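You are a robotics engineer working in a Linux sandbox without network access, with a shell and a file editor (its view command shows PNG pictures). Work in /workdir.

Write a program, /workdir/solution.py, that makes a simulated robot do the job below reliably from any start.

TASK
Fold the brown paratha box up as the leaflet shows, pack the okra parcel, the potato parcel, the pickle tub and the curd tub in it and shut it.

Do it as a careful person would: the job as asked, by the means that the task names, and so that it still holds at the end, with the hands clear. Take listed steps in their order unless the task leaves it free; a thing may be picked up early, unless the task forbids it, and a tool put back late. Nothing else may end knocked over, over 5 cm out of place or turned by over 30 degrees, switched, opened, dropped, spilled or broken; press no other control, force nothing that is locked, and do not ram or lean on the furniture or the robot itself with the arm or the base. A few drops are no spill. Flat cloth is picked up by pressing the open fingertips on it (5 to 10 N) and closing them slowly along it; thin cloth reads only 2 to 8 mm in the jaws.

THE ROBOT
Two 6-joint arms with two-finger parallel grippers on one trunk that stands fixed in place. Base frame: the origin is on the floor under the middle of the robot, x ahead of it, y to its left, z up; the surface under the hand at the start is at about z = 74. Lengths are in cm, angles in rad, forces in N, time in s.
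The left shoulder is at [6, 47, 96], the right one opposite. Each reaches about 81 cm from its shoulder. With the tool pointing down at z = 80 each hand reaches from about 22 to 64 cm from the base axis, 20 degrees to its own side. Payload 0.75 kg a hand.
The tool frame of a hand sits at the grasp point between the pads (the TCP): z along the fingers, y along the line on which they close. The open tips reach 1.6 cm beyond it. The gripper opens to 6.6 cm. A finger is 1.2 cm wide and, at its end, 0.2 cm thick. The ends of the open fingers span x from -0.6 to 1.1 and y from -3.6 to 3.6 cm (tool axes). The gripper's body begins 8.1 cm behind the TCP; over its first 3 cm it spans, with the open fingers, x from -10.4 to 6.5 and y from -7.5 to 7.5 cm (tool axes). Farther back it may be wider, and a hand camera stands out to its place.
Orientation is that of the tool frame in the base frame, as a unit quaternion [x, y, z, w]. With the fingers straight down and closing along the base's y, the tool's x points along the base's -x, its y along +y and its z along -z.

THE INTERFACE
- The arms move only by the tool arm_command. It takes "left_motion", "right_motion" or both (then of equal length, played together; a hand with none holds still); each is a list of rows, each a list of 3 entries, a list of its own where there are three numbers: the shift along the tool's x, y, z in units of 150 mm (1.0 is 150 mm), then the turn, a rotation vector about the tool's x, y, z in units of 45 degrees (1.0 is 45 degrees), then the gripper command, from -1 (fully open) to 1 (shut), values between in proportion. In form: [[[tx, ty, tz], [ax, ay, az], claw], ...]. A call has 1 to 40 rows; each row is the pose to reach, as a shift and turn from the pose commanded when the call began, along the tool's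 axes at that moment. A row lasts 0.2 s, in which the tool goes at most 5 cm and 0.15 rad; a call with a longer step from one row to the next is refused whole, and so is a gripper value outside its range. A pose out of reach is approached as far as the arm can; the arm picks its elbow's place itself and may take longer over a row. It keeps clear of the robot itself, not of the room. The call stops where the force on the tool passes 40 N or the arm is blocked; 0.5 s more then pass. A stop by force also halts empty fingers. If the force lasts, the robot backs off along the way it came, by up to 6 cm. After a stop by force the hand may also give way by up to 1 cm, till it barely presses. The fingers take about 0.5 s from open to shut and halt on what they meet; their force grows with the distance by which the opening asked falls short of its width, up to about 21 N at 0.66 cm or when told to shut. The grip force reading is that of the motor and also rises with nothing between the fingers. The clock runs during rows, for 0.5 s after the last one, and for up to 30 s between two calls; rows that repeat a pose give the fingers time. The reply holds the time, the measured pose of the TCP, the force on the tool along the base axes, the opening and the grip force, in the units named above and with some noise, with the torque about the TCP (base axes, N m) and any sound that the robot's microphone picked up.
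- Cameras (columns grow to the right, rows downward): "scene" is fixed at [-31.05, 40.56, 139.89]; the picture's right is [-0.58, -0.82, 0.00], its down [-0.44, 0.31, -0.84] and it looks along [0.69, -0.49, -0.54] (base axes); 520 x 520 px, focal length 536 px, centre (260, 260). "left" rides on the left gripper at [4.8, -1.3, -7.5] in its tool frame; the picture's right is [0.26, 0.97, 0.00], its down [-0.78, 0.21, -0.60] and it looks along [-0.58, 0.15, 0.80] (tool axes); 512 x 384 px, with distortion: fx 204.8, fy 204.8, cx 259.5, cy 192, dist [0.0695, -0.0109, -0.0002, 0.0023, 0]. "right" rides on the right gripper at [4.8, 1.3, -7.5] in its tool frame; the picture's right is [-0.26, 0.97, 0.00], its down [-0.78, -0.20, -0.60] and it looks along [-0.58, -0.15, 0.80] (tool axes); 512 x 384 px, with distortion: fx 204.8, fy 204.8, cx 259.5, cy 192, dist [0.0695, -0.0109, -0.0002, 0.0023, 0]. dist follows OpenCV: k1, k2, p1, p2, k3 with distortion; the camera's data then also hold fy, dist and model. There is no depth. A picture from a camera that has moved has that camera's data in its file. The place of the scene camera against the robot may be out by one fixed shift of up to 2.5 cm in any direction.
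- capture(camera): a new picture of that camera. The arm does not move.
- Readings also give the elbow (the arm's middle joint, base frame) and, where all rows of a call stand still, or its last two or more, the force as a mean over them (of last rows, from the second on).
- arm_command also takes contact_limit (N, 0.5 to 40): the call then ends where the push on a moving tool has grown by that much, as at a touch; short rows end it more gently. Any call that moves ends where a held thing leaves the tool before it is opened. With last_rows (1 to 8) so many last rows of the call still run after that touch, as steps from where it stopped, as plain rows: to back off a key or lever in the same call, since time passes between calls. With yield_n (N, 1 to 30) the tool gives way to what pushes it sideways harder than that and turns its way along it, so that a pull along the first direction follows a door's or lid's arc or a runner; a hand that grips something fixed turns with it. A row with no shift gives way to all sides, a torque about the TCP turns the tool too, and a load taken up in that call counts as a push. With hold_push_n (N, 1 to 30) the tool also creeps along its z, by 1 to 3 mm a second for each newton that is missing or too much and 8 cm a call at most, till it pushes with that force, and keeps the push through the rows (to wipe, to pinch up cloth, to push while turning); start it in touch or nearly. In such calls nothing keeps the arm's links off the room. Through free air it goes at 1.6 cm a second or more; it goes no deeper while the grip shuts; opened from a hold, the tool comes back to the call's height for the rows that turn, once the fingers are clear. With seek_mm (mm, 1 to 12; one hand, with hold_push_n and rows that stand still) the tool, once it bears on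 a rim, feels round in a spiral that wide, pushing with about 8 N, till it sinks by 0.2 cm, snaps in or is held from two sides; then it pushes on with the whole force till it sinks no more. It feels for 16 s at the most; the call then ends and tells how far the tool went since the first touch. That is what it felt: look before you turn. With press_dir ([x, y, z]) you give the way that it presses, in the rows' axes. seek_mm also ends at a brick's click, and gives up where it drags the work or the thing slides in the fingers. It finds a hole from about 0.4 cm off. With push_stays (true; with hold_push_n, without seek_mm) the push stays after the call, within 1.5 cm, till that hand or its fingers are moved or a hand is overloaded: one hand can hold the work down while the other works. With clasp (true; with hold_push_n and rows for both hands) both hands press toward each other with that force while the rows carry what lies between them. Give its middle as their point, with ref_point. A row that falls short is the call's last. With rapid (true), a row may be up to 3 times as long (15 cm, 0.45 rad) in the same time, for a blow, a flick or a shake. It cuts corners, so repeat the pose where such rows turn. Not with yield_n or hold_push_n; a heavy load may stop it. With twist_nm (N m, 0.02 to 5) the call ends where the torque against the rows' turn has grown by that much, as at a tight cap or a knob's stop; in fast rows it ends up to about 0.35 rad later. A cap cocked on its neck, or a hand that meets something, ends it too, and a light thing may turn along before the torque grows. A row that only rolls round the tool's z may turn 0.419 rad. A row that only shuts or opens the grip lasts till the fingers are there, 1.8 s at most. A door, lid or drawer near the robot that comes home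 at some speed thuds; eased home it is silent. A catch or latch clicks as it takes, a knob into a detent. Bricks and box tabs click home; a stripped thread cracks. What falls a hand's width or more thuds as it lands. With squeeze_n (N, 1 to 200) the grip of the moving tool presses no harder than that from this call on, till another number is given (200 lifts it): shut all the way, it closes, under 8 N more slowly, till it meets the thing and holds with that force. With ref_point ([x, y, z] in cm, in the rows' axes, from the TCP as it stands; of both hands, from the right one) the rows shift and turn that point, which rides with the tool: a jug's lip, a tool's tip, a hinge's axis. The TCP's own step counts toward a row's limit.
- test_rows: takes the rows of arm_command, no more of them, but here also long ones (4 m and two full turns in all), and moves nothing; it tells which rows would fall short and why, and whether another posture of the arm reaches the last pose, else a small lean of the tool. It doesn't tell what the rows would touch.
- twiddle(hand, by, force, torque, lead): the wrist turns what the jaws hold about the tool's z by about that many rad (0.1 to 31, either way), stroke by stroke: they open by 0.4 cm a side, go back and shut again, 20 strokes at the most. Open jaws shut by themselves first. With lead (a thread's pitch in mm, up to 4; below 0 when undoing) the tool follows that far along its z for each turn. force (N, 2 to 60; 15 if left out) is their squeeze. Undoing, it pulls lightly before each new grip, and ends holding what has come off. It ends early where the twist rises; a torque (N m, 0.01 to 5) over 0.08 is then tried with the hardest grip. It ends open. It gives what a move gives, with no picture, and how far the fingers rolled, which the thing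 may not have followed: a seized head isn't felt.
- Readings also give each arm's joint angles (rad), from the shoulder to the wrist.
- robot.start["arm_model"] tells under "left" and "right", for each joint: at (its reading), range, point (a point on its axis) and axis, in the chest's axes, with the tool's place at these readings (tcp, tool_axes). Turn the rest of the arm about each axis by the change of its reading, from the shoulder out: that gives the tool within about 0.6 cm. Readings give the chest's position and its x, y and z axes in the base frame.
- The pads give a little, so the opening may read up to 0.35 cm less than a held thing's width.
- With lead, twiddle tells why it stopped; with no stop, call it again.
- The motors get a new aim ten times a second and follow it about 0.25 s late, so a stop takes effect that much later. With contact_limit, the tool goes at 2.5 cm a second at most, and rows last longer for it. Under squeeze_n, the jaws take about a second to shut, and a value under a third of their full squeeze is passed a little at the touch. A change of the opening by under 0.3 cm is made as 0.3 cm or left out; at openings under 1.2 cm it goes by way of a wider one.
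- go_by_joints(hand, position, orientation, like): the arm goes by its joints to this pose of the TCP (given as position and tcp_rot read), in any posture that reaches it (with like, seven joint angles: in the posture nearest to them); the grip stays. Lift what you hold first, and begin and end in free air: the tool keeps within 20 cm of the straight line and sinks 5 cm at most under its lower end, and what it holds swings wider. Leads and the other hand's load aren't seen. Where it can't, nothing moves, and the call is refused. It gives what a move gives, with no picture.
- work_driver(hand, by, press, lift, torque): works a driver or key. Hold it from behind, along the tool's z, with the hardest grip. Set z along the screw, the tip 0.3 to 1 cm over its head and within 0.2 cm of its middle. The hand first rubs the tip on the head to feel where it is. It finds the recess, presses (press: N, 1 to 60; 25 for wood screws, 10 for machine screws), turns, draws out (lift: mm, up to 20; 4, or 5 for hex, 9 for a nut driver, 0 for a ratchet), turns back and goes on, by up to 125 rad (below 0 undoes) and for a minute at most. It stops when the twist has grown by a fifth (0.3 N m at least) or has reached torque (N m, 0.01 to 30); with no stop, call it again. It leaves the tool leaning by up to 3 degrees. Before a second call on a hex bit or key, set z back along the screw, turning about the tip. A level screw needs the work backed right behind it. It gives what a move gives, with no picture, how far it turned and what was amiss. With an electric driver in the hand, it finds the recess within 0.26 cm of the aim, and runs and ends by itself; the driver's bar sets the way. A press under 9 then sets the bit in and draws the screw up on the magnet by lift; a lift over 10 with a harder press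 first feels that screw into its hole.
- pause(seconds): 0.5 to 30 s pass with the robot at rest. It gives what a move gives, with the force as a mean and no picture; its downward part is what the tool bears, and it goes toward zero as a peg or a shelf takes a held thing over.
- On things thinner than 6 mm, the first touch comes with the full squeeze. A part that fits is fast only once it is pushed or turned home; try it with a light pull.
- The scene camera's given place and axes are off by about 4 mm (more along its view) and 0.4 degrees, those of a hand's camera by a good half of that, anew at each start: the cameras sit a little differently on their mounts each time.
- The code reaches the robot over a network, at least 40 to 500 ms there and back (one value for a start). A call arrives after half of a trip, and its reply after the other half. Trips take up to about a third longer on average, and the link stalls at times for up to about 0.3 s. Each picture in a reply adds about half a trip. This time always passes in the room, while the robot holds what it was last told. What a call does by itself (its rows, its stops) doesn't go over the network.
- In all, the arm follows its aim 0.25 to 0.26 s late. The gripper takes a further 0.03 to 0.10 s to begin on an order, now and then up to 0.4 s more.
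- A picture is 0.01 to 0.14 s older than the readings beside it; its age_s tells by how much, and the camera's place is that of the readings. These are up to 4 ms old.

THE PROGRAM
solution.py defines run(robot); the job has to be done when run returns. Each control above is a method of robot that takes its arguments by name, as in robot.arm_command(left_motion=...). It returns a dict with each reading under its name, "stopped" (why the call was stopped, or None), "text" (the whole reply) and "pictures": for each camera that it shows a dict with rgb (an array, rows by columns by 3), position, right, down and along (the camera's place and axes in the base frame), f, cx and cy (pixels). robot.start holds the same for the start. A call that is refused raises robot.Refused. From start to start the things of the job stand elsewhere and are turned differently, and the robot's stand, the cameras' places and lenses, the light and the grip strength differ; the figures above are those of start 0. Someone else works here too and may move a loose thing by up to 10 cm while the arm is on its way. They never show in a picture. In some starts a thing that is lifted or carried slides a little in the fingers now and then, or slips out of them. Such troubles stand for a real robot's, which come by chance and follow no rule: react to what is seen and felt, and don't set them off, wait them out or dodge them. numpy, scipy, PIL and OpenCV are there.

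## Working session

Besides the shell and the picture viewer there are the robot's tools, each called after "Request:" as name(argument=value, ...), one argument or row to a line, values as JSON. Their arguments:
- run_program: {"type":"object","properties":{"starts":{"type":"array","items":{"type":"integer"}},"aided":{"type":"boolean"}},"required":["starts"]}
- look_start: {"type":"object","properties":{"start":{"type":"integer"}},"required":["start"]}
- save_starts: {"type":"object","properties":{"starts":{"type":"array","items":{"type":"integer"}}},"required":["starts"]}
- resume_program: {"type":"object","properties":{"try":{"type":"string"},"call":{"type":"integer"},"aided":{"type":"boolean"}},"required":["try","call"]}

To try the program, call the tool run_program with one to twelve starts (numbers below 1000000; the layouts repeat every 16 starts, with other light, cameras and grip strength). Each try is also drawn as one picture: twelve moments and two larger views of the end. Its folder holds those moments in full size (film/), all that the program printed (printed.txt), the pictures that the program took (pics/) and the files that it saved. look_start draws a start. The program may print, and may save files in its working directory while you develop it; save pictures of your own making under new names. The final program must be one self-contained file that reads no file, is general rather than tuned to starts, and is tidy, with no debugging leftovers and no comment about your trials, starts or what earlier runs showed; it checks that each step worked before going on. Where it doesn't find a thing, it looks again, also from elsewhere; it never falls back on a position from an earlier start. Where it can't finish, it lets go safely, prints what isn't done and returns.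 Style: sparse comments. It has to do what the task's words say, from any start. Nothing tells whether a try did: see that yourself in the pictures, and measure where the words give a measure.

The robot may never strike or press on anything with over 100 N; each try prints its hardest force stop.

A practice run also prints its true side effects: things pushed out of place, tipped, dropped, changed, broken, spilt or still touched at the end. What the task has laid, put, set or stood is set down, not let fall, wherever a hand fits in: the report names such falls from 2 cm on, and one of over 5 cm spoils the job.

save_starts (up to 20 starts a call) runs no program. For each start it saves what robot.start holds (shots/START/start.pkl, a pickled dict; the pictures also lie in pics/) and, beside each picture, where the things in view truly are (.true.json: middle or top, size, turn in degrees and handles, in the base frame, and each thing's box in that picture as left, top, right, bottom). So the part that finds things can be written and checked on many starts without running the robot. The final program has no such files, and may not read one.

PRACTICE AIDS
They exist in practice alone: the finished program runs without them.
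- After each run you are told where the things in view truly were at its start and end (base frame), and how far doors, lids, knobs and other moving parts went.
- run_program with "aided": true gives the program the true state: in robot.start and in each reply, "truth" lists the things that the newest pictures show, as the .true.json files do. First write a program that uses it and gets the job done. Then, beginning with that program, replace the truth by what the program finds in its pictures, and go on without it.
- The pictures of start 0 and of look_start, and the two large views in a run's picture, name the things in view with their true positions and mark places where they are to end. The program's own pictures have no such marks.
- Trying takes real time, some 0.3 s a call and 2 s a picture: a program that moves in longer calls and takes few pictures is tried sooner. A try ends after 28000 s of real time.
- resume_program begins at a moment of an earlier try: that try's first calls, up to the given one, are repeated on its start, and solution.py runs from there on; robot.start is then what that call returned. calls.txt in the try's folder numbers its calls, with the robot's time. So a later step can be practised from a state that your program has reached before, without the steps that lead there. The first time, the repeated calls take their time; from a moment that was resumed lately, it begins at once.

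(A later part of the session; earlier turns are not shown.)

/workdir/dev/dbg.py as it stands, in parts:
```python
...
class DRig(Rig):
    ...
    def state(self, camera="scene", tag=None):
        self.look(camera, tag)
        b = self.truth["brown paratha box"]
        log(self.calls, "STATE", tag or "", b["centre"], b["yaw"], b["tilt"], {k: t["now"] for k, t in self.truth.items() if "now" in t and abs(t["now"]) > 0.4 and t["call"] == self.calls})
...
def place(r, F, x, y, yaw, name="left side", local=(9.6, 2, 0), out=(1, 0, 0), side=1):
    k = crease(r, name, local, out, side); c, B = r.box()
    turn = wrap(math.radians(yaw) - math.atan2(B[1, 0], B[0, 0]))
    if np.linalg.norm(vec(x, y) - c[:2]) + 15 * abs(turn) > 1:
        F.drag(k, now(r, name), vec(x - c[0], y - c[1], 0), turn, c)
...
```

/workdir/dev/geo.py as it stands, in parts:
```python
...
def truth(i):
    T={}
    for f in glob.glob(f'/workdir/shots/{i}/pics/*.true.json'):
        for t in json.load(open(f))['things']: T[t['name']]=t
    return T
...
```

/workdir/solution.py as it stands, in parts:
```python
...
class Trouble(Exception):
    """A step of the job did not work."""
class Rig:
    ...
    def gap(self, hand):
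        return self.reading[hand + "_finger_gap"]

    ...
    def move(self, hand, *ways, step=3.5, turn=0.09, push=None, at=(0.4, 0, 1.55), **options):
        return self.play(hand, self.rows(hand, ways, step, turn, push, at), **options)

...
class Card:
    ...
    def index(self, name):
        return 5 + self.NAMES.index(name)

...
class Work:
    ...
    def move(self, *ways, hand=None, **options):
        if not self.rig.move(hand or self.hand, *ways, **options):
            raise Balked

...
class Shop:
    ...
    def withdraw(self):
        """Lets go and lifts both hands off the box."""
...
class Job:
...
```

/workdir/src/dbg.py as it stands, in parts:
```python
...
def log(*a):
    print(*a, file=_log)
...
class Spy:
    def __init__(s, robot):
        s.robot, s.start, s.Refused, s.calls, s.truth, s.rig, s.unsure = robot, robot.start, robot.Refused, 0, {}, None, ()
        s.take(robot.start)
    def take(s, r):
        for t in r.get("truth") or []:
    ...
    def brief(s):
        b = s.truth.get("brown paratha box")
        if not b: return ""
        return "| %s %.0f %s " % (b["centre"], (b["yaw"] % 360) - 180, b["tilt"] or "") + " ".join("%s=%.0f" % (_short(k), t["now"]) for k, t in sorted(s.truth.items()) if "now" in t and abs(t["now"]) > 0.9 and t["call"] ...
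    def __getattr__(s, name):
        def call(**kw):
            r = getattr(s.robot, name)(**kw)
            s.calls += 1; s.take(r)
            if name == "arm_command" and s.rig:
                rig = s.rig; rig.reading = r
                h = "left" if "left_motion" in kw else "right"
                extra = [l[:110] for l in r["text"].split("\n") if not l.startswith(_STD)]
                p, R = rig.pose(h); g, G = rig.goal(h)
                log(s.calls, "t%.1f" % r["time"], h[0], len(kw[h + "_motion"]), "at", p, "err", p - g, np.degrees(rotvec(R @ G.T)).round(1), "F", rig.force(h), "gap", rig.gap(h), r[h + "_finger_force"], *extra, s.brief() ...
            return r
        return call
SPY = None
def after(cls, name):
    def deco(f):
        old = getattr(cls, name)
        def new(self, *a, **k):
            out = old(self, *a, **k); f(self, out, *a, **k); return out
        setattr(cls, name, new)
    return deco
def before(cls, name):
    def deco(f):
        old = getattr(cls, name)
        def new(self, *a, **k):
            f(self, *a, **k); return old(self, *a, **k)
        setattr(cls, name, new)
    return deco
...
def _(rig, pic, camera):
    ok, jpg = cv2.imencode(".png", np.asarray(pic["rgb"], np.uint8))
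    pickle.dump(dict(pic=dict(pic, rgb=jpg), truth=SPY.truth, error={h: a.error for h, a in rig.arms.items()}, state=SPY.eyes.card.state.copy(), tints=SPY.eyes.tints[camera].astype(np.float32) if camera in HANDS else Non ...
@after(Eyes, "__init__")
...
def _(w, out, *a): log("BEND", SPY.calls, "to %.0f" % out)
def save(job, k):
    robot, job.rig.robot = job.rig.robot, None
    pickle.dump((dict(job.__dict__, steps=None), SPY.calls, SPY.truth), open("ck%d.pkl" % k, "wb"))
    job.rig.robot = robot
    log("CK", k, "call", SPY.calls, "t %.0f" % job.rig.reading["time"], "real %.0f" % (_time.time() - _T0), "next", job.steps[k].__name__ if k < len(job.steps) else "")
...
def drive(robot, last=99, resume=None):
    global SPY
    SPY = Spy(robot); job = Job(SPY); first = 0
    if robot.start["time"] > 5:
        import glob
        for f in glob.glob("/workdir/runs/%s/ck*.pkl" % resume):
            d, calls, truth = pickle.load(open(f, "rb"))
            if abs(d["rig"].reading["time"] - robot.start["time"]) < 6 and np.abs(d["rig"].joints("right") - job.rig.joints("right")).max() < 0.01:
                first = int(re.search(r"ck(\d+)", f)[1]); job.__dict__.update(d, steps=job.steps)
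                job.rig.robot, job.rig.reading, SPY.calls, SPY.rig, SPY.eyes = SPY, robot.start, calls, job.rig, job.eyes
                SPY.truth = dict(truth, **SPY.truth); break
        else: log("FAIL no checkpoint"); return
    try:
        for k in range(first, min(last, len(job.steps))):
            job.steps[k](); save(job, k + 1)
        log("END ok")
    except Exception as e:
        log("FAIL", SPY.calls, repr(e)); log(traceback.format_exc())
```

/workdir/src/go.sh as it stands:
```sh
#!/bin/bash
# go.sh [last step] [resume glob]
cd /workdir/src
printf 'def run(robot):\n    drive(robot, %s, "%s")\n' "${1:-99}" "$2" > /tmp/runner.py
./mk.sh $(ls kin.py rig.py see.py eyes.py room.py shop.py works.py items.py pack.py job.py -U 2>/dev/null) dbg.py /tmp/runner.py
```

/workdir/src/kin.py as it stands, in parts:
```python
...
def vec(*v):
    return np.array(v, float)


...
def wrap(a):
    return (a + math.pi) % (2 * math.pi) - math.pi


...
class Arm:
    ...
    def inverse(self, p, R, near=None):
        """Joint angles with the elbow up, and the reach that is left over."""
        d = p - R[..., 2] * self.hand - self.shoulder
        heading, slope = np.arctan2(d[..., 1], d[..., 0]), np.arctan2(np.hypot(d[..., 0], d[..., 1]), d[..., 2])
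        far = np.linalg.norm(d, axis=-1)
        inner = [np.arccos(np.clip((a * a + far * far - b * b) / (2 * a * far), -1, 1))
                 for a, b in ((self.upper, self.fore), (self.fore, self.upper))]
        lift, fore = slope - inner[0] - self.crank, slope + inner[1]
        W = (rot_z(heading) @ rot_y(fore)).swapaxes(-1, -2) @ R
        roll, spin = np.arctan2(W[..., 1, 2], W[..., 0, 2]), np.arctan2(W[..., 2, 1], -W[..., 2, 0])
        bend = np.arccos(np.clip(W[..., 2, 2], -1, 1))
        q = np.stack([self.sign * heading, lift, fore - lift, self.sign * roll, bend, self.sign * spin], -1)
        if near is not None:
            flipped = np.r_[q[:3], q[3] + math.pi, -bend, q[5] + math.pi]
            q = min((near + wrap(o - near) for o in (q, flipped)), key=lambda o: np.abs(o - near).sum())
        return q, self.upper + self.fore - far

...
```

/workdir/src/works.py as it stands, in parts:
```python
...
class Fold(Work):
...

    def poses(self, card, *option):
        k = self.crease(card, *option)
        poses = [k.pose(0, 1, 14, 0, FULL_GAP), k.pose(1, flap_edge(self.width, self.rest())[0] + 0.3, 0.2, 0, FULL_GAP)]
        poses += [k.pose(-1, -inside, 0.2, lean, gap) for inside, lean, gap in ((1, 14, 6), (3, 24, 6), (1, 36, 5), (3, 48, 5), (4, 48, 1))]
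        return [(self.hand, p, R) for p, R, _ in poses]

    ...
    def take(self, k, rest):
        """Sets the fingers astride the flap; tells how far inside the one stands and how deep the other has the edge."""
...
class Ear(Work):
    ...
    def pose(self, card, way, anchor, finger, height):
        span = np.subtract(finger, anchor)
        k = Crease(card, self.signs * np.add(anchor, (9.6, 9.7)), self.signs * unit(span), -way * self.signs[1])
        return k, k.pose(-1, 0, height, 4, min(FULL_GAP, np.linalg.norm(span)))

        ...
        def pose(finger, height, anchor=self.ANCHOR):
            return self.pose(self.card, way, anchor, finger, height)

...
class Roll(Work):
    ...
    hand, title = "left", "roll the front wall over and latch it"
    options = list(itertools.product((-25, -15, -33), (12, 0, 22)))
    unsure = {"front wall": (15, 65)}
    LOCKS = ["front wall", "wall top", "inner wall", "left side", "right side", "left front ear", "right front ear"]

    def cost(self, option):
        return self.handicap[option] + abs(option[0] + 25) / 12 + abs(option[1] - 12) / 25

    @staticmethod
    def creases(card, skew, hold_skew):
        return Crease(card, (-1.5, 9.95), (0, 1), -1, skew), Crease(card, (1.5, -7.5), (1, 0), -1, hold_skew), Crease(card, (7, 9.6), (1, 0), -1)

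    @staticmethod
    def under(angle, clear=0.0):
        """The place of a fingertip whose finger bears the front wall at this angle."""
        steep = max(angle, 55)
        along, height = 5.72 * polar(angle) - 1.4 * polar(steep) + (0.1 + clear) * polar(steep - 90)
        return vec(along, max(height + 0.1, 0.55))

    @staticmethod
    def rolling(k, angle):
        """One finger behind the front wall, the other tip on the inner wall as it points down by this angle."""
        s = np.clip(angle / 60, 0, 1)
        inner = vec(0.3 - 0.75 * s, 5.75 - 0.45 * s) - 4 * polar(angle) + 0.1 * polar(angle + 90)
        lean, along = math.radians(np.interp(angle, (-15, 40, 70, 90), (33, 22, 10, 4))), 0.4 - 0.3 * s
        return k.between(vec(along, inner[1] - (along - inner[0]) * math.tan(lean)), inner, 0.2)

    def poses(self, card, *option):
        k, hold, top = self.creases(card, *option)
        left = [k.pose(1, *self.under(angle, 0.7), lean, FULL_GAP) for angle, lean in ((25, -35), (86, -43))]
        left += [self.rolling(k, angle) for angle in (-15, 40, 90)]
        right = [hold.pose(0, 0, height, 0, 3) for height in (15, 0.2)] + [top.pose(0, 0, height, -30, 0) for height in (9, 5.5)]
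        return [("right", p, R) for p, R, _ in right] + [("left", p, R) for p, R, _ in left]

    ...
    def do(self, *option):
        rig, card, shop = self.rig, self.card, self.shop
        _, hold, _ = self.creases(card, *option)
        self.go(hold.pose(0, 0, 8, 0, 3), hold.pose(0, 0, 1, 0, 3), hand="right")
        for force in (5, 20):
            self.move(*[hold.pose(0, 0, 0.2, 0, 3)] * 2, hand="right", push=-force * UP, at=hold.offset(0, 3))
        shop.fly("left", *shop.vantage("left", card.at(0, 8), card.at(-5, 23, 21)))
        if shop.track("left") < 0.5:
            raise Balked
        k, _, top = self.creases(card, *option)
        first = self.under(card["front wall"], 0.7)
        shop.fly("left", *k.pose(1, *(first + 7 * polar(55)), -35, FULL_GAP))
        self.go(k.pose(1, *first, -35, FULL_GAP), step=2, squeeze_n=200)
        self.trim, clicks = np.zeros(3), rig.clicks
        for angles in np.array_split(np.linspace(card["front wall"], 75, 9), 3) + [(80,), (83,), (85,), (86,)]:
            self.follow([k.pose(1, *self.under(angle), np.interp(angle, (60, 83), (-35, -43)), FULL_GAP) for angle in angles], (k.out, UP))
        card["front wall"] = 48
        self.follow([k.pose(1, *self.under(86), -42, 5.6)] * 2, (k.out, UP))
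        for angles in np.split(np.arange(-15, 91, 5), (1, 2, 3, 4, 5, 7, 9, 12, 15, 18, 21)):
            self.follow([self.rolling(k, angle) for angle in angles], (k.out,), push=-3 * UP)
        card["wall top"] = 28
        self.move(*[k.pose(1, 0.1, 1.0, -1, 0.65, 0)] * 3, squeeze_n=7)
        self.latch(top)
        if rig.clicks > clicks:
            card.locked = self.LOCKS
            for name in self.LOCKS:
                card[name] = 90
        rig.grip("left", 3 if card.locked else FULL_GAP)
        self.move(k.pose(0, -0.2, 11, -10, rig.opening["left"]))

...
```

```bash
cd /workdir/src; python3 - <<'EOF'
s=open('kin.py').read()
s=s.replace('''        far = np.linalg.norm(d, axis=-1)
        inner = [''','''        spare = self.upper + self.fore - np.linalg.norm(d, axis=-1)
        far = self.upper + self.fore - np.maximum(spare, 0.15)
        inner = [''').replace("return q, self.upper + self.fore - far","return q, spare")
open('kin.py','w').write(s)
s=open('works.py').read()
s=s.replace('''        left += [self.rolling(k, angle) for angle in (-15, 40, 90)]
''','''        left += [self.rolling(k, angle) for angle in (-15, 40, 90)] + [self.pinching(k)]
''').replace('''    def poses(self, card, *option):
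        k, hold, top = self.creases(card, *option)
''','''    @staticmethod
    def pinching(k):
        return k.pose(1, 0.1, 1.0, -1, 0.65, 0)

    def poses(self, card, *option):
        k, hold, top = self.creases(card, *option)
''').replace("self.move(*[k.pose(1, 0.1, 1.0, -1, 0.65, 0)] * 3, squeeze_n=7)","self.move(*[self.pinching(k)] * 3, squeeze_n=7)")
open('works.py','w').write(s)
s=open('dbg.py').read()
s=s.replace('''        s.take(robot.start)
''','''        s.take(robot.start); s.shown, s.until = {}, 1e9
''').replace('''    def __getattr__(s, name):
        def call(**kw):
''','''    def moved(s):
        out = ""
        for k, t in s.truth.items():
            if "now" not in t and "centre" in t and k != "brown paratha box":
                v = np.r_[t["centre"], t.get("yaw", 0) / 15, t.get("tilt", 0) / 15]
                if k in s.shown and np.abs(v - s.shown[k]).max() > 0.15: out += " MOVED %s %s y%.0f t%.0f" % (k, t["centre"], t.get("yaw", 0), t.get("tilt", 0))
                if k not in s.shown or np.abs(v - s.shown[k]).max() > 0.15: s.shown[k] = v
        return out
    def __getattr__(s, name):
        def call(**kw):
''').replace("*extra, s.brief())\n","*extra, s.brief() + s.moved())\n")
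s=s.replace("state=SPY.eyes.card.state.copy(),","state=SPY.eyes.card.state.copy(), unsure=dict(SPY.job.shop.unsure) if SPY.job.shop else {}, locked=SPY.eyes.card.locked,")
s=s.replace('''def save(job, k):''','''@before(Shop, "hover")
def _(shop, *a):
    if shop.rig.reading["time"] > SPY.until: SPY.until = 1e9; raise Trouble("time is up")
@before(Pack, "fetch")
def _(w, *a):
    if w.rig.reading["time"] > SPY.until: SPY.until = 1e9; raise Trouble("time is up")
@after(Pack, "route")
def _(w, r, item): log("ROUTE", SPY.calls, item.name, r[0], r[1], r[2] * (1, 1, 1, 57.3), r[3] * (1, 1, 1, 57.3))
@after(Pack, "sight")
def _(w, ok, item, view, near, reach):
    t = SPY.truth.get(item.name)
    if t and (ok or reach < 20):
        e = item.place[:3] - vec(*t["centre"][:2], t["foot_top_z"][0]) if ok else ""
        log("ITEM", SPY.calls, item.name, ok, "%.2f" % item.score, t["centre"], "err", e, "%.0f" % math.degrees(wrap(2 * (item.place[3] - math.radians(t["yaw"] + 90))) / 2) if ok and "parcel" in item.name else "")
@after(Pack, "bring")
def _(w, ok, hand, item, *a): log("BRING", SPY.calls, item.name, ok, w.rig.gap(hand))
BUDGET = dict(survey=400, sides=380, ears=280, inner_wall=200, front_wall=150, roll=300, lid_flaps=480, back_ears=130, back_wall=130, pack=520, shut=200)
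def save(job, k):''')
s=s.replace("SPY = Spy(robot); job = Job(SPY); first = 0","SPY = Spy(robot); job = SPY.job = Job(SPY); first = 0")
old=s[s.index("    try:\n        for k in range(first"):]
new='''    for k in range(first, min(last, len(job.steps))):
        SPY.until = job.rig.reading["time"] + BUDGET[job.steps[k].__name__]
        try:
            job.steps[k]()
        except Exception as e:
            log("FAIL", SPY.calls, job.steps[k].__name__, repr(e))
            if not isinstance(e, Trouble): log(traceback.format_exc())
            if not job.shop: return
            job.shop.withdraw()
        save(job, k + 1)
        if job.rig.reading["time"] > 1900: break
    log("END")
'''
s=s.replace(old,new)
open('dbg.py','w').write(s)
EOF
python3 -u t11.py 2,4 2>&1 | cut -c1-200 | grep -v route; ./go.sh; cat > /tmp/smoke.py <<'EOF'
import sys,os,pickle,glob,cv2,numpy as np
os.makedirs('/tmp/sm',exist_ok=True); os.chdir('/tmp/sm')
G={'__name__':'solution'}; exec(compile(open('/workdir/solution.py').read(),'solution.py','exec'),G)
print([k for k in G if k[0].isupper()][:80])
EOF
python3 /tmp/smoke.py; free -m; df -h /workdir | tail -1; du -sh /workdir/runs
```

```text
2 [ 35.12 -37.     3.26]
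    fold the left side (20, 2) slack 1.6 room -0.5 0.1s
    fold the left side (20, 2) slack 1.6 room -0.5 0.1s
    fold the left side (20, 2) slack 1.6 room -0.5 0.1s
    fold the right side (0, -5) slack -2.2 room -0.5 -> [ 41. -34.   0.] (0, 0, 1) 0.6s
    wall over and latch it (-33, 12) slack -2.1 room 2.6 -> [ 33. -20.   0.] (0, 0, 1) 0.6s
    fold the left lid wing (20, 2) slack -2.4 room 4.8 -> [ 40. -18. -16.] (0, 0, 1) 0.7s
    old the right lid wing (10, 2) slack -2.3 room -0.2 -> [ 43. -17.   0.] (0, 0, -1) 0.7s
    pack the box (-12,) slack -0.3 room 2.5 -> [ 40. -32.  -4.] (0, 0, -1) 0.5s
   sides 77/410/8 ears 48/372/8 inner_wall 34/186/4 front_wall 21/101/3 roll 42/188/4 lid_flaps 94/493/11 back_ears 15/126/3 back_wall 15/104/2 pack 51/285/11 shut 16/155/3
4 [ 42.96 -26.1   -5.82]
    fold the right side (0, 5) slack -0.7 room 4.9 -> [ 46. -28.  -8.] (0, 0, 1) 1.1s
    wall over and latch it (-25, 12) slack -4.3 room 8.3 -> [ 37. -17. -32.] (0, 0, 1) 1.0s
    fold the left lid wing (0, -2) slack -2.2 room 1.6 -> [ 50. -14. -40.] (0, 0, 1) 1.6s
    fold the lid flap (-20, -2) slack -2.1 room 1.5 -> [ 51. -14. -24.] (0, 0, -1) 1.3s
    old the right lid wing (-10, 2) slack -0.8 room 3.3 -> [ 52. -14. -12.] (0, 0, -1) 1.3s
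    raise the back wall (-25, 0) slack -3.1 room 2.7 -> [ 39. -14.  12.] (0, 0, -1) 1.1s
    pack the box (-12,) slack 2.0 room 5.7 -> [ 39. -32.   4.] (0, 0, 1) 1.0s
   sides 77/405/8 ears 48/366/8 inner_wall 34/185/4 front_wall 21/101/3 roll 42/182/4 lid_flaps 101/542/12 back_ears 15/125/3 back_wall 23/156/4 pack 98/628/19 shut 16/154/3
['Rotation', 'HANDS', 'UP', 'TABLE', 'TRUNK', 'FULL_GAP', 'DOWN', 'Arm', 'Trouble', 'Rig', 'Card', 'View', 'Eyes', 'Room', 'Balked', 'Crease', 'Work', 'Drag', 'Shop', 'Fold', 'FrontWall', 'Ear', 'Roll', 'Held', 'BackEars', 'BackWall', 'Top', 'Item', 'Parcel', 'Tub', 'Pickle', 'Curd', 'Shut', 'Pack', 'Job', 'Spy', 'SPY', 'BUDGET']
               total        used        free      shared  buff/cache   available
Mem:            3984         371        3539          13         297        3613
Swap:              0           0           0
/dev/vda        252G  2.4G   79G   3% /
911M	/workdir/runs
```

Request:
run_program(
  starts=[0,2,3,4,5,6,7,8,9,10,11,13],
  aided=true,
)

```text
start 0: the program ran to its end; ended at 1328 s after 883 calls; force stops 1, the hardest at 42 N; side effects: none; picture: runs/065_start0/film.png
truly, at the start (base frame, cm): brown paratha box middle [30.2, -18.8, 74.1], turned 143.0 degrees; okra parcel middle [43.9, 25.2, 75.6], turned -124.0 degrees; brown paratha box inside top [30.2, -18.9, 74.2], turned 143.0 degrees; potato parcel middle [40.2, 19.5, 75.6], turned -122.0 degrees; pickle tub middle [54.4, 18.8, 75.8], turned -123.0 degrees; curd tub middle [50.5, 12.7, 75.8], turned -123.0 degrees; brown paratha box front wall middle [37.8, -8.8, 74.1], turned to -0.0 degrees (shut 90.0, open 0.0); brown paratha box wall top middle [39.5, -6.5, 74.1], turned to -0.0 degrees (shut 90.0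, open 0.0); brown paratha box inner wall middle [41.1, -4.2, 74.1], turned to -0.0 degrees (shut 90.0, open 0.0); brown paratha box right front ear middle [28.1, -1.4, 74.1], turned to -0.0 degrees (shut 90.0, open 0.0); order tray middle [46.1, 19.8, 74.6], turned -123.0 degrees; brown paratha box right side middle [20.5, -11.5, 74.1], turned to 0.0 degrees (shut 90.0, open 0.0); brown paratha box left front ear middle [47.6, -16.0, 74.1], turned to -0.0 degrees (shut 90.0, open 0.0); brown paratha box left side middle [40.0, -26.1, 74.1], turned to -0.0 degrees (shut 90.0, open 0.0); brown paratha box back wall middle [22.7, -28.9, 74.1], turned to -0.0 degrees (shut 90.0, open 0.0); brown paratha box left back ear middle [32.5, -36.1, 74.1], turned to 0.0 degrees (shut 90.0, open 0.0)
truly, at the end (base frame, cm): brown paratha box middle [33.3, -31.9, 74.1], turned -173.0 degrees; okra parcel middle [34.2, -37.5, 75.4], turned 97.0 degrees; brown paratha box inside top [33.3, -32.0, 74.2], turned -173.0 degrees; potato parcel middle [33.3, -31.7, 75.4], turned 97.0 degrees; pickle tub middle [36.5, -25.8, 75.6], turned -143.0 degrees; curd tub middle [29.0, -27.0, 75.6], turned -142.0 degrees; brown paratha box lid flap middle [37.5, -65.0, 84.3], turned to 61.6 degrees (shut 90.0, open 0.0); brown paratha box lid middle [36.3, -55.7, 78.9], turned to 0.9 degrees (shut 90.0, open 0.0); brown paratha box left lid wing middle [45.3, -54.2, 81.0], turned to 95.1 degrees (shut 90.0, open 0.0); brown paratha box right lid wing middle [27.3, -56.5, 81.0], turned to 96.1 degrees (shut 90.0, open 0.0); brown paratha box back wall middle [34.9, -44.3, 74.9], turned to 18.4 degrees (shut 90.0, open 0.0); brown paratha box left back ear middle [41.3, -40.8, 76.7], turned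 to 87.6 degrees (shut 90.0, open 0.0); brown paratha box right back ear middle [27.7, -42.6, 76.7], turned to 87.0 degrees (shut 90.0, open 0.0); order tray middle [46.1, 19.8, 74.6], turned -123.0 degrees; okra tiffin tier middle [37.3, 72.5, 76.4], turned -90.0 degrees; brown paratha box left side middle [42.9, -30.7, 76.7], turned to 89.4 degrees (shut 90.0, open 0.0)
truly, parts that move: brown paratha box front wall turns from 90 (shut) to 0 (open) degrees: -0 at the start, -0.2 to 91.5 on the way, 89.5 at the end; brown paratha box wall top turns from 90 (shut) to 0 (open) degrees: -0 at the start, -0.3 to 91.4 on the way, 85.1 at the end; brown paratha box inner wall turns from 90 (shut) to 0 (open) degrees: -0 at the start, -0 to 150.8 on the way, 94.1 at the end; brown paratha box right front ear turns from 90 (shut) to 0 (open) degrees: -0 at the start, -27.7 to 139.3 on the way, 89.6 at the end; brown paratha box right side turns from 90 (shut) to 0 (open) degrees: 0 at the start, 0 to 150.4 on the way, 89.6 at the end; brown paratha box left front ear turns from 90 (shut) to 0 (open) degrees: -0 at the start, -73.6 to 119.2 on the way, 89.6 at the end; brown paratha box left side turns from 90 (shut) to 0 (open) degrees: -0 at the start, -0 to 162.5 on the way, 89.4 at the end; brown paratha box back wall turns from 90 (shut) to 0 (open) degrees: -0 at the start, -3.5 to 19.3 on the way, 18.4 at the end

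start 2: the program ran to its end; ended at 1855 s after 1019 calls; force stops 2, the hardest at 43 N; side effects: none; picture: runs/065_start2/film.png
truly, at the start (base frame, cm): brown paratha box middle [34.7, -37.1, 74.1], turned -177.0 degrees; okra parcel middle [44.2, 1.4, 75.6], turned 99.0 degrees; brown paratha box inside top [34.7, -37.2, 74.2], turned -177.0 degrees; potato parcel middle [43.0, 8.1, 75.6], turned 101.0 degrees; pickle tub middle [32.1, -1.0, 75.8], turned 100.0 degrees; curd tub middle [30.8, 6.1, 75.8], turned 100.0 degrees; order tray middle [38.9, 3.9, 74.6], turned 100.0 degrees; brown paratha box front wall middle [34.0, -24.6, 74.1], turned to -0.0 degrees (shut 90.0, open 0.0); brown paratha box wall top middle [33.9, -21.7, 74.1], turned to -0.0 degrees (shut 90.0, open 0.0); brown paratha box inner wall middle [33.7, -18.9, 74.1], turned to -0.0 degrees (shut 90.0, open 0.0); brown paratha box right front ear middle [21.9, -25.2, 74.1], turned to -0.0 degrees (shut 90.0, open 0.0); brown paratha box right side middle [22.5, -37.8, 74.1], turned to 0.0 degrees (shut 90.0, open 0.0); brown paratha box left front ear middle [46.2, -23.8, 74.1], turned to -0.0 degrees (shut 90.0, open 0.0); brown paratha box left side middle [46.9, -36.5, 74.1], turned to 0.0 degrees (shut 90.0, open 0.0); brown paratha box back wall middle [35.4, -49.7, 74.1], turned to -0.0 degrees (shut 90.0, open 0.0); brown paratha box right back ear middle [23.3, -50.3, 74.1], turned to 0.0 degrees (shut 90.0, open 0.0)
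truly, at the end (base frame, cm): brown paratha box middle [31.7, -40.1, 74.1], turned 179.0 degrees; okra parcel middle [44.5, -29.5, 75.4], turned -116.0 degrees; brown paratha box inside top [31.7, -40.2, 74.2], turned 179.0 degrees; potato parcel middle [44.6, -24.0, 75.2], turned 58.0 degrees; pickle tub middle [48.7, -21.0, 75.4], turned 88.0 degrees; curd tub middle [42.1, -17.0, 75.4], turned -115.0 degrees; brown paratha box right back ear middle [24.4, -50.5, 76.7], turned to 72.9 degrees (shut 90.0, open 0.0); brown paratha box left back ear middle [38.6, -51.1, 76.8], turned to 65.5 degrees (shut 90.0, open 0.0); brown paratha box back wall middle [31.4, -52.7, 74.1], turned to -0.1 degrees (shut 90.0, open 0.0); brown paratha box right side middle [22.0, -39.9, 76.7], turned to 88.5 degrees (shut 90.0, open 0.0); brown paratha box right lid wing middle [21.9, -65.1, 76.2], turned to 91.6 degrees (shut 90.0, open 0.0); brown paratha box lid middle [31.1, -64.9, 74.1], turned to 0.1 degrees (shut 90.0, open 0.0); brown paratha box left side middle [41.4, -40.3, 76.7], turned to 87.5 degrees (shut 90.0, open 0.0); brown paratha box left lid wing middle [40.3, -65.4, 76.2], turned to 92.9 degrees (shut 90.0, open 0.0); brown paratha box right front ear middle [24.8, -28.8, 76.7], turned to 61.7 degrees (shut 90.0, open 0.0); brown paratha box lid flap middle [30.9, -76.0, 75.7], turned to 47.1 degrees (shut 90.0, open 0.0)
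truly, parts that move: brown paratha box front wall turns from 90 (shut) to 0 (open) degrees: -0 at the start, -3.2 to 57.9 on the way, 1.4 at the end; brown paratha box wall top turns from 90 (shut) to 0 (open) degrees: -0 at the start, -0.3 to 12.6 on the way, 0.8 at the end; brown paratha box inner wall turns from 90 (shut) to 0 (open) degrees: -0 at the start, -0.1 to 157.1 on the way, 85.8 at the end; brown paratha box right front ear turns from 90 (shut) to 0 (open) degrees: -0 at the start, -72.5 to 141.7 on the way, 61.7 at the end; brown paratha box right side turns from 90 (shut) to 0 (open) degrees: 0 at the start, 0 to 162.2 on the way, 88.5 at the end; brown paratha box left front ear turns from 90 (shut) to 0 (open) degrees: -0 at the start, -21 to 127.9 on the way, 69 at the end; brown paratha box left side turns from 90 (shut) to 0 (open) degrees: 0 at the start, 0 to 147.5 on the way, 87.5 at the end; brown paratha box back wall turns from 90 (shut) to 0 (open) degrees: -0 at the start, -1.1 to 2.5 on the way, -0.1 at the end

start 3: the program ran to its end; ended at 1444 s after 988 calls; force stops 5, the hardest at 65 N; side effects: none; picture: runs/065_start3/film.png
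truly, at the start (base frame, cm): brown paratha box middle [36.4, -29.6, 74.1], turned -166.0 degrees; okra parcel middle [37.1, 1.5, 75.6], turned 24.0 degrees; brown paratha box inside top [36.4, -29.8, 74.2], turned -166.0 degrees; potato parcel middle [43.2, 4.3, 75.6], turned 26.0 degrees; pickle tub middle [31.7, 12.6, 75.8], turned 25.0 degrees; curd tub middle [38.3, 15.6, 75.8], turned 25.0 degrees; order tray middle [38.1, 7.3, 74.6], turned 25.0 degrees; brown paratha box back wall middle [39.3, -41.9, 74.1], turned to -0.0 degrees (shut 90.0, open 0.0); brown paratha box left side middle [48.2, -26.8, 74.1], turned to 0.0 degrees (shut 90.0, open 0.0); brown paratha box right side middle [24.5, -32.5, 74.1], turned to 0.0 degrees (shut 90.0, open 0.0); brown paratha box front wall middle [33.4, -17.4, 74.1], turned to -0.0 degrees (shut 90.0, open 0.0); brown paratha box left back ear middle [51.1, -38.9, 74.1], turned to 0.0 degrees (shut 90.0, open 0.0); brown paratha box wall top middle [32.7, -14.7, 74.1], turned to -0.0 degrees (shut 90.0, open 0.0); brown paratha box right back ear middle [27.4, -44.6, 74.1], turned to 0.0 degrees (shut 90.0, open 0.0); brown paratha box inner wall middle [32.1, -11.9, 74.1], turned to 0.0 degrees (shut 90.0, open 0.0); brown paratha box left front ear middle [45.2, -14.5, 74.1], turned to -0.0 degrees (shut 90.0, open 0.0)
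truly, at the end (base frame, cm): brown paratha box middle [34.9, -29.8, 74.1], turned -179.0 degrees; okra parcel middle [35.1, -35.7, 75.4], turned 91.0 degrees; brown paratha box inside top [34.9, -29.9, 74.2], turned -179.0 degrees; potato parcel middle [35.3, -30.1, 75.4], turned -88.0 degrees; pickle tub middle [38.9, -24.4, 75.6], turned 180.0 degrees; curd tub middle [31.5, -24.6, 75.6], turned 3.0 degrees; brown paratha box right back ear middle [24.2, -42.5, 76.3], turned to -7.5 degrees (shut 90.0, open 0.0); brown paratha box right lid wing middle [24.1, -55.1, 74.1], turned to 0.9 degrees (shut 90.0, open 0.0); brown paratha box lid middle [35.4, -54.5, 74.1], turned to -0.0 degrees (shut 90.0, open 0.0); brown paratha box lid flap middle [35.6, -65.1, 76.1], turned to 63.3 degrees (shut 90.0, open 0.0); brown paratha box back wall middle [35.2, -42.3, 74.1], turned to 0.0 degrees (shut 90.0, open 0.0); brown paratha box left back ear middle [42.7, -40.4, 77.1], turned to 67.7 degrees (shut 90.0, open 0.0); brown paratha box left lid wing middle [46.6, -54.7, 74.9], turned to 21.1 degrees (shut 90.0, open 0.0); brown paratha box right side middle [24.3, -30.0, 76.5], turned to 66.7 degrees (shut 90.0, open 0.0); brown paratha box left side middle [45.0, -29.6, 76.7], turned to 78.1 degrees (shut 90.0, open 0.0); okra tiffin tier middle [37.3, 62.5, 76.4], turned -90.0 degrees
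truly, parts that move: brown paratha box back wall turns from 90 (shut) to 0 (open) degrees: -0 at the start, -2.4 to 0.5 on the way, 0 at the end; brown paratha box left side turns from 90 (shut) to 0 (open) degrees: 0 at the start, 0 to 165.1 on the way, 78.1 at the end; brown paratha box right side turns from 90 (shut) to 0 (open) degrees: 0 at the start, 0 to 151.3 on the way, 66.7 at the end; brown paratha box front wall turns from 90 (shut) to 0 (open) degrees: -0 at the start, -2.5 to 3 on the way, 0.1 at the end; brown paratha box left back ear turns from 90 (shut) to 0 (open) degrees: 0 at the start, -82 to 131.8 on the way, 67.7 at the end; brown paratha box wall top turns from 90 (shut) to 0 (open) degrees: -0 at the start, -1.3 to 6.4 on the way, -0 at the end; brown paratha box right back ear turns from 90 (shut) to 0 (open) degrees: 0 at the start, -29.8 to 1.2 on the way, -7.5 at the end; brown paratha box inner wall turns from 90 (shut) to 0 (open) degrees: 0 at the start, -5.9 to 1.9 on the way, -0.1 at the end

start 4: the program ran to its end; ended at 1901 s after 938 calls; force stops 1, the hardest at 41 N; side effects: none; picture: runs/065_start4/film.png
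truly, at the start (base frame, cm): brown paratha box middle [43.6, -25.6, 74.1], turned 175.0 degrees; okra parcel middle [63.8, 14.5, 75.6], turned 148.0 degrees; brown paratha box inside top [43.6, -25.7, 74.2], turned 175.0 degrees; potato parcel middle [58.0, 18.1, 75.6], turned 149.0 degrees; pickle tub middle [57.6, 3.9, 75.8], turned 149.0 degrees; curd tub middle [51.4, 7.7, 75.8], turned 149.0 degrees; brown paratha box right side middle [31.4, -24.5, 74.1], turned to 0.0 degrees (shut 90.0, open 0.0); brown paratha box right front ear middle [32.6, -11.9, 74.1], turned to -0.0 degrees (shut 90.0, open 0.0); brown paratha box front wall middle [44.7, -13.1, 74.1], turned to -0.0 degrees (shut 90.0, open 0.0); brown paratha box wall top middle [45.0, -10.3, 74.1], turned to -0.0 degrees (shut 90.0, open 0.0); brown paratha box inner wall middle [45.2, -7.5, 74.1], turned to -0.0 degrees (shut 90.0, open 0.0); order tray middle [58.4, 12.2, 74.6], turned 149.0 degrees; brown paratha box right back ear middle [30.3, -37.0, 74.1], turned to 0.0 degrees (shut 90.0, open 0.0); brown paratha box back wall middle [42.5, -38.1, 74.1], turned to -0.0 degrees (shut 90.0, open 0.0); brown paratha box left side middle [55.8, -26.7, 74.1], turned to 0.0 degrees (shut 90.0, open 0.0); brown paratha box left front ear middle [56.9, -14.1, 74.1], turned to -0.0 degrees (shut 90.0, open 0.0)
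truly, at the end (base frame, cm): brown paratha box middle [37.4, -31.3, 74.1], turned -175.0 degrees; okra parcel middle [37.8, -37.1, 75.4], turned -87.0 degrees; brown paratha box inside top [37.4, -31.4, 74.2], turned -175.0 degrees; potato parcel middle [37.4, -31.2, 75.4], turned 94.0 degrees; pickle tub middle [41.0, -25.1, 75.6], turned -26.0 degrees; curd tub middle [34.0, -26.3, 75.6], turned -21.0 degrees; brown paratha box wall top middle [36.7, -21.6, 79.3], turned to 92.2 degrees (shut 90.0, open 0.0); brown paratha box inner wall middle [36.7, -21.8, 76.7], turned to 87.0 degrees (shut 90.0, open 0.0); brown paratha box front wall middle [36.6, -21.3, 76.7], turned to 89.5 degrees (shut 90.0, open 0.0); brown paratha box right side middle [27.8, -32.0, 76.7], turned to 89.5 degrees (shut 90.0, open 0.0); brown paratha box left side middle [47.0, -30.5, 76.7], turned to 89.9 degrees (shut 90.0, open 0.0); brown paratha box right back ear middle [31.4, -41.8, 76.7], turned to 84.8 degrees (shut 90.0, open 0.0); brown paratha box left back ear middle [45.0, -40.6, 76.7], turned to 85.8 degrees (shut 90.0, open 0.0); brown paratha box back wall middle [38.4, -43.8, 74.1], turned to 0.4 degrees (shut 90.0, open 0.0); brown paratha box lid middle [39.4, -56.0, 74.1], turned to -0.5 degrees (shut 90.0, open 0.0); brown paratha box right lid wing middle [28.1, -57.3, 74.1], turned to 0.3 degrees (shut 90.0, open 0.0)
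truly, parts that move: brown paratha box right side turns from 90 (shut) to 0 (open) degrees: 0 at the start, -0.1 to 160.9 on the way, 89.5 at the end; brown paratha box right front ear turns from 90 (shut) to 0 (open) degrees: -0 at the start, -71.5 to 140.3 on the way, 89.6 at the end; brown paratha box front wall turns from 90 (shut) to 0 (open) degrees: -0 at the start, -2.7 to 90.8 on the way, 89.5 at the end; brown paratha box wall top turns from 90 (shut) to 0 (open) degrees: -0 at the start, -0.6 to 93.4 on the way, 92.2 at the end; brown paratha box inner wall turns from 90 (shut) to 0 (open) degrees: -0 at the start, -0.1 to 156.3 on the way, 87 at the end; brown paratha box right back ear turns from 90 (shut) to 0 (open) degrees: 0 at the start, -72.6 to 164.5 on the way, 84.8 at the end; brown paratha box back wall turns from 90 (shut) to 0 (open) degrees: -0 at the start, -2.8 to 2.9 on the way, 0.4 at the end; brown paratha box left side turns from 90 (shut) to 0 (open) degrees: 0 at the start, 0 to 147.5 on the way, 89.9 at the end

start 5: the program ran to its end; ended at 1647 s after 1041 calls; force stops 3, the hardest at 40 N; side effects: none; picture: runs/065_start5/film.png
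truly, at the start (base frame, cm): brown paratha box middle [49.7, -27.2, 74.1], turned -171.0 degrees; okra parcel middle [58.0, 9.8, 75.6], turned 136.0 degrees; brown paratha box inside top [49.8, -27.4, 74.2], turned -171.0 degrees; potato parcel middle [53.0, 14.4, 75.6], turned 138.0 degrees; pickle tub middle [49.8, 0.6, 75.8], turned 137.0 degrees; curd tub middle [44.5, 5.5, 75.8], turned 137.0 degrees; brown paratha box right front ear middle [35.7, -16.7, 74.1], turned to -0.0 degrees (shut 90.0, open 0.0); brown paratha box right side middle [37.7, -29.2, 74.1], turned to 0.0 degrees (shut 90.0, open 0.0); brown paratha box front wall middle [47.7, -14.8, 74.1], turned to -0.0 degrees (shut 90.0, open 0.0); brown paratha box wall top middle [47.3, -12.0, 74.1], turned to -0.0 degrees (shut 90.0, open 0.0); brown paratha box inner wall middle [46.8, -9.3, 74.1], turned to -0.0 degrees (shut 90.0, open 0.0); order tray middle [52.2, 8.6, 74.6], turned 137.0 degrees; brown paratha box right back ear middle [39.7, -41.5, 74.1], turned to 0.0 degrees (shut 90.0, open 0.0); brown paratha box back wall middle [51.7, -39.7, 74.1], turned to -0.0 degrees (shut 90.0, open 0.0); brown paratha box left front ear middle [59.8, -12.8, 74.1], turned to -0.0 degrees (shut 90.0, open 0.0); brown paratha box left side middle [61.8, -25.3, 74.1], turned to 0.0 degrees (shut 90.0, open 0.0)
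truly, at the end (base frame, cm): brown paratha box middle [35.3, -26.8, 74.1], turned 176.0 degrees; okra parcel middle [35.2, -33.0, 75.4], turned 87.0 degrees; brown paratha box inside top [35.3, -27.0, 74.2], turned 176.0 degrees; potato parcel middle [35.5, -27.4, 75.4], turned -93.0 degrees; pickle tub middle [39.4, -22.1, 75.6], turned -65.0 degrees; curd tub middle [44.5, 5.5, 75.8], turned 137.0 degrees; brown paratha box inner wall middle [36.3, -13.4, 79.8], turned to 78.2 degrees (shut 90.0, open 0.0); brown paratha box wall top middle [36.4, -12.5, 77.3], turned to 0.8 degrees (shut 90.0, open 0.0); brown paratha box right front ear middle [28.7, -16.0, 77.3], turned to 78.2 degrees (shut 90.0, open 0.0); brown paratha box front wall middle [36.2, -14.8, 75.6], turned to 35.7 degrees (shut 90.0, open 0.0); brown paratha box left side middle [45.5, -27.6, 76.6], turned to 77.4 degrees (shut 90.0, open 0.0); brown paratha box right side middle [25.1, -26.1, 76.6], turned to 76.0 degrees (shut 90.0, open 0.0); brown paratha box right back ear middle [26.9, -36.9, 77.2], turned to 70.8 degrees (shut 90.0, open 0.0); brown paratha box left back ear middle [42.3, -38.5, 77.1], turned to 61.0 degrees (shut 90.0, open 0.0); brown paratha box back wall middle [34.4, -39.4, 74.1], turned to 0.0 degrees (shut 90.0, open 0.0); order tray middle [52.2, 8.6, 74.6], turned 137.0 degrees
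truly, parts that move: brown paratha box right front ear turns from 90 (shut) to 0 (open) degrees: -0 at the start, -27.3 to 147.1 on the way, 78.2 at the end; brown paratha box right side turns from 90 (shut) to 0 (open) degrees: 0 at the start, 0 to 150.4 on the way, 76 at the end; brown paratha box front wall turns from 90 (shut) to 0 (open) degrees: -0 at the start, -0.2 to 93.6 on the way, 35.7 at the end; brown paratha box wall top turns from 90 (shut) to 0 (open) degrees: -0 at the start, -0.9 to 12.6 on the way, 0.8 at the end; brown paratha box inner wall turns from 90 (shut) to 0 (open) degrees: -0 at the start, -0.1 to 149.8 on the way, 78.2 at the end; brown paratha box right back ear turns from 90 (shut) to 0 (open) degrees: 0 at the start, -27.3 to 136.5 on the way, 70.8 at the end; brown paratha box back wall turns from 90 (shut) to 0 (open) degrees: -0 at the start, -1.3 to 0.7 on the way, 0 at the end; brown paratha box left front ear turns from 90 (shut) to 0 (open) degrees: -0 at the start, -38.1 to 131.2 on the way, 70.3 at the end

start 6: the program ran to its end; ended at 975 s after 636 calls; force stops 4, the hardest at 40 N; side effects: order box lid is still touched; picture: runs/065_start6/film.png
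truly, at the start (base frame, cm): brown paratha box middle [38.6, -13.0, 74.1], turned 173.0 degrees; okra parcel middle [44.7, 30.8, 75.6], turned -138.0 degrees; brown paratha box inside top [38.6, -13.2, 74.2], turned 173.0 degrees; potato parcel middle [39.7, 26.2, 75.6], turned -136.0 degrees; pickle tub middle [53.2, 21.9, 75.8], turned -137.0 degrees; curd tub middle [47.9, 17.0, 75.8], turned -137.0 degrees; order tray middle [45.5, 25.0, 74.6], turned -137.0 degrees; brown paratha box inner wall middle [40.8, 5.0, 74.1], turned to -0.0 degrees (shut 90.0, open 0.0); brown paratha box wall top middle [40.4, 2.3, 74.1], turned to -0.0 degrees (shut 90.0, open 0.0); brown paratha box right side middle [26.5, -11.6, 74.1], turned to 0.0 degrees (shut 90.0, open 0.0); brown paratha box front wall middle [40.1, -0.6, 74.1], turned to -0.0 degrees (shut 90.0, open 0.0); brown paratha box right front ear middle [28.0, 1.0, 74.1], turned to -0.0 degrees (shut 90.0, open 0.0); brown paratha box right back ear middle [25.0, -24.0, 74.1], turned to 0.0 degrees (shut 90.0, open 0.0); brown paratha box left front ear middle [52.2, -1.9, 74.1], turned to -0.0 degrees (shut 90.0, open 0.0); brown paratha box back wall middle [37.1, -25.5, 74.1], turned to -0.0 degrees (shut 90.0, open 0.0); brown paratha box left side middle [50.7, -14.5, 74.1], turned to 0.0 degrees (shut 90.0, open 0.0)
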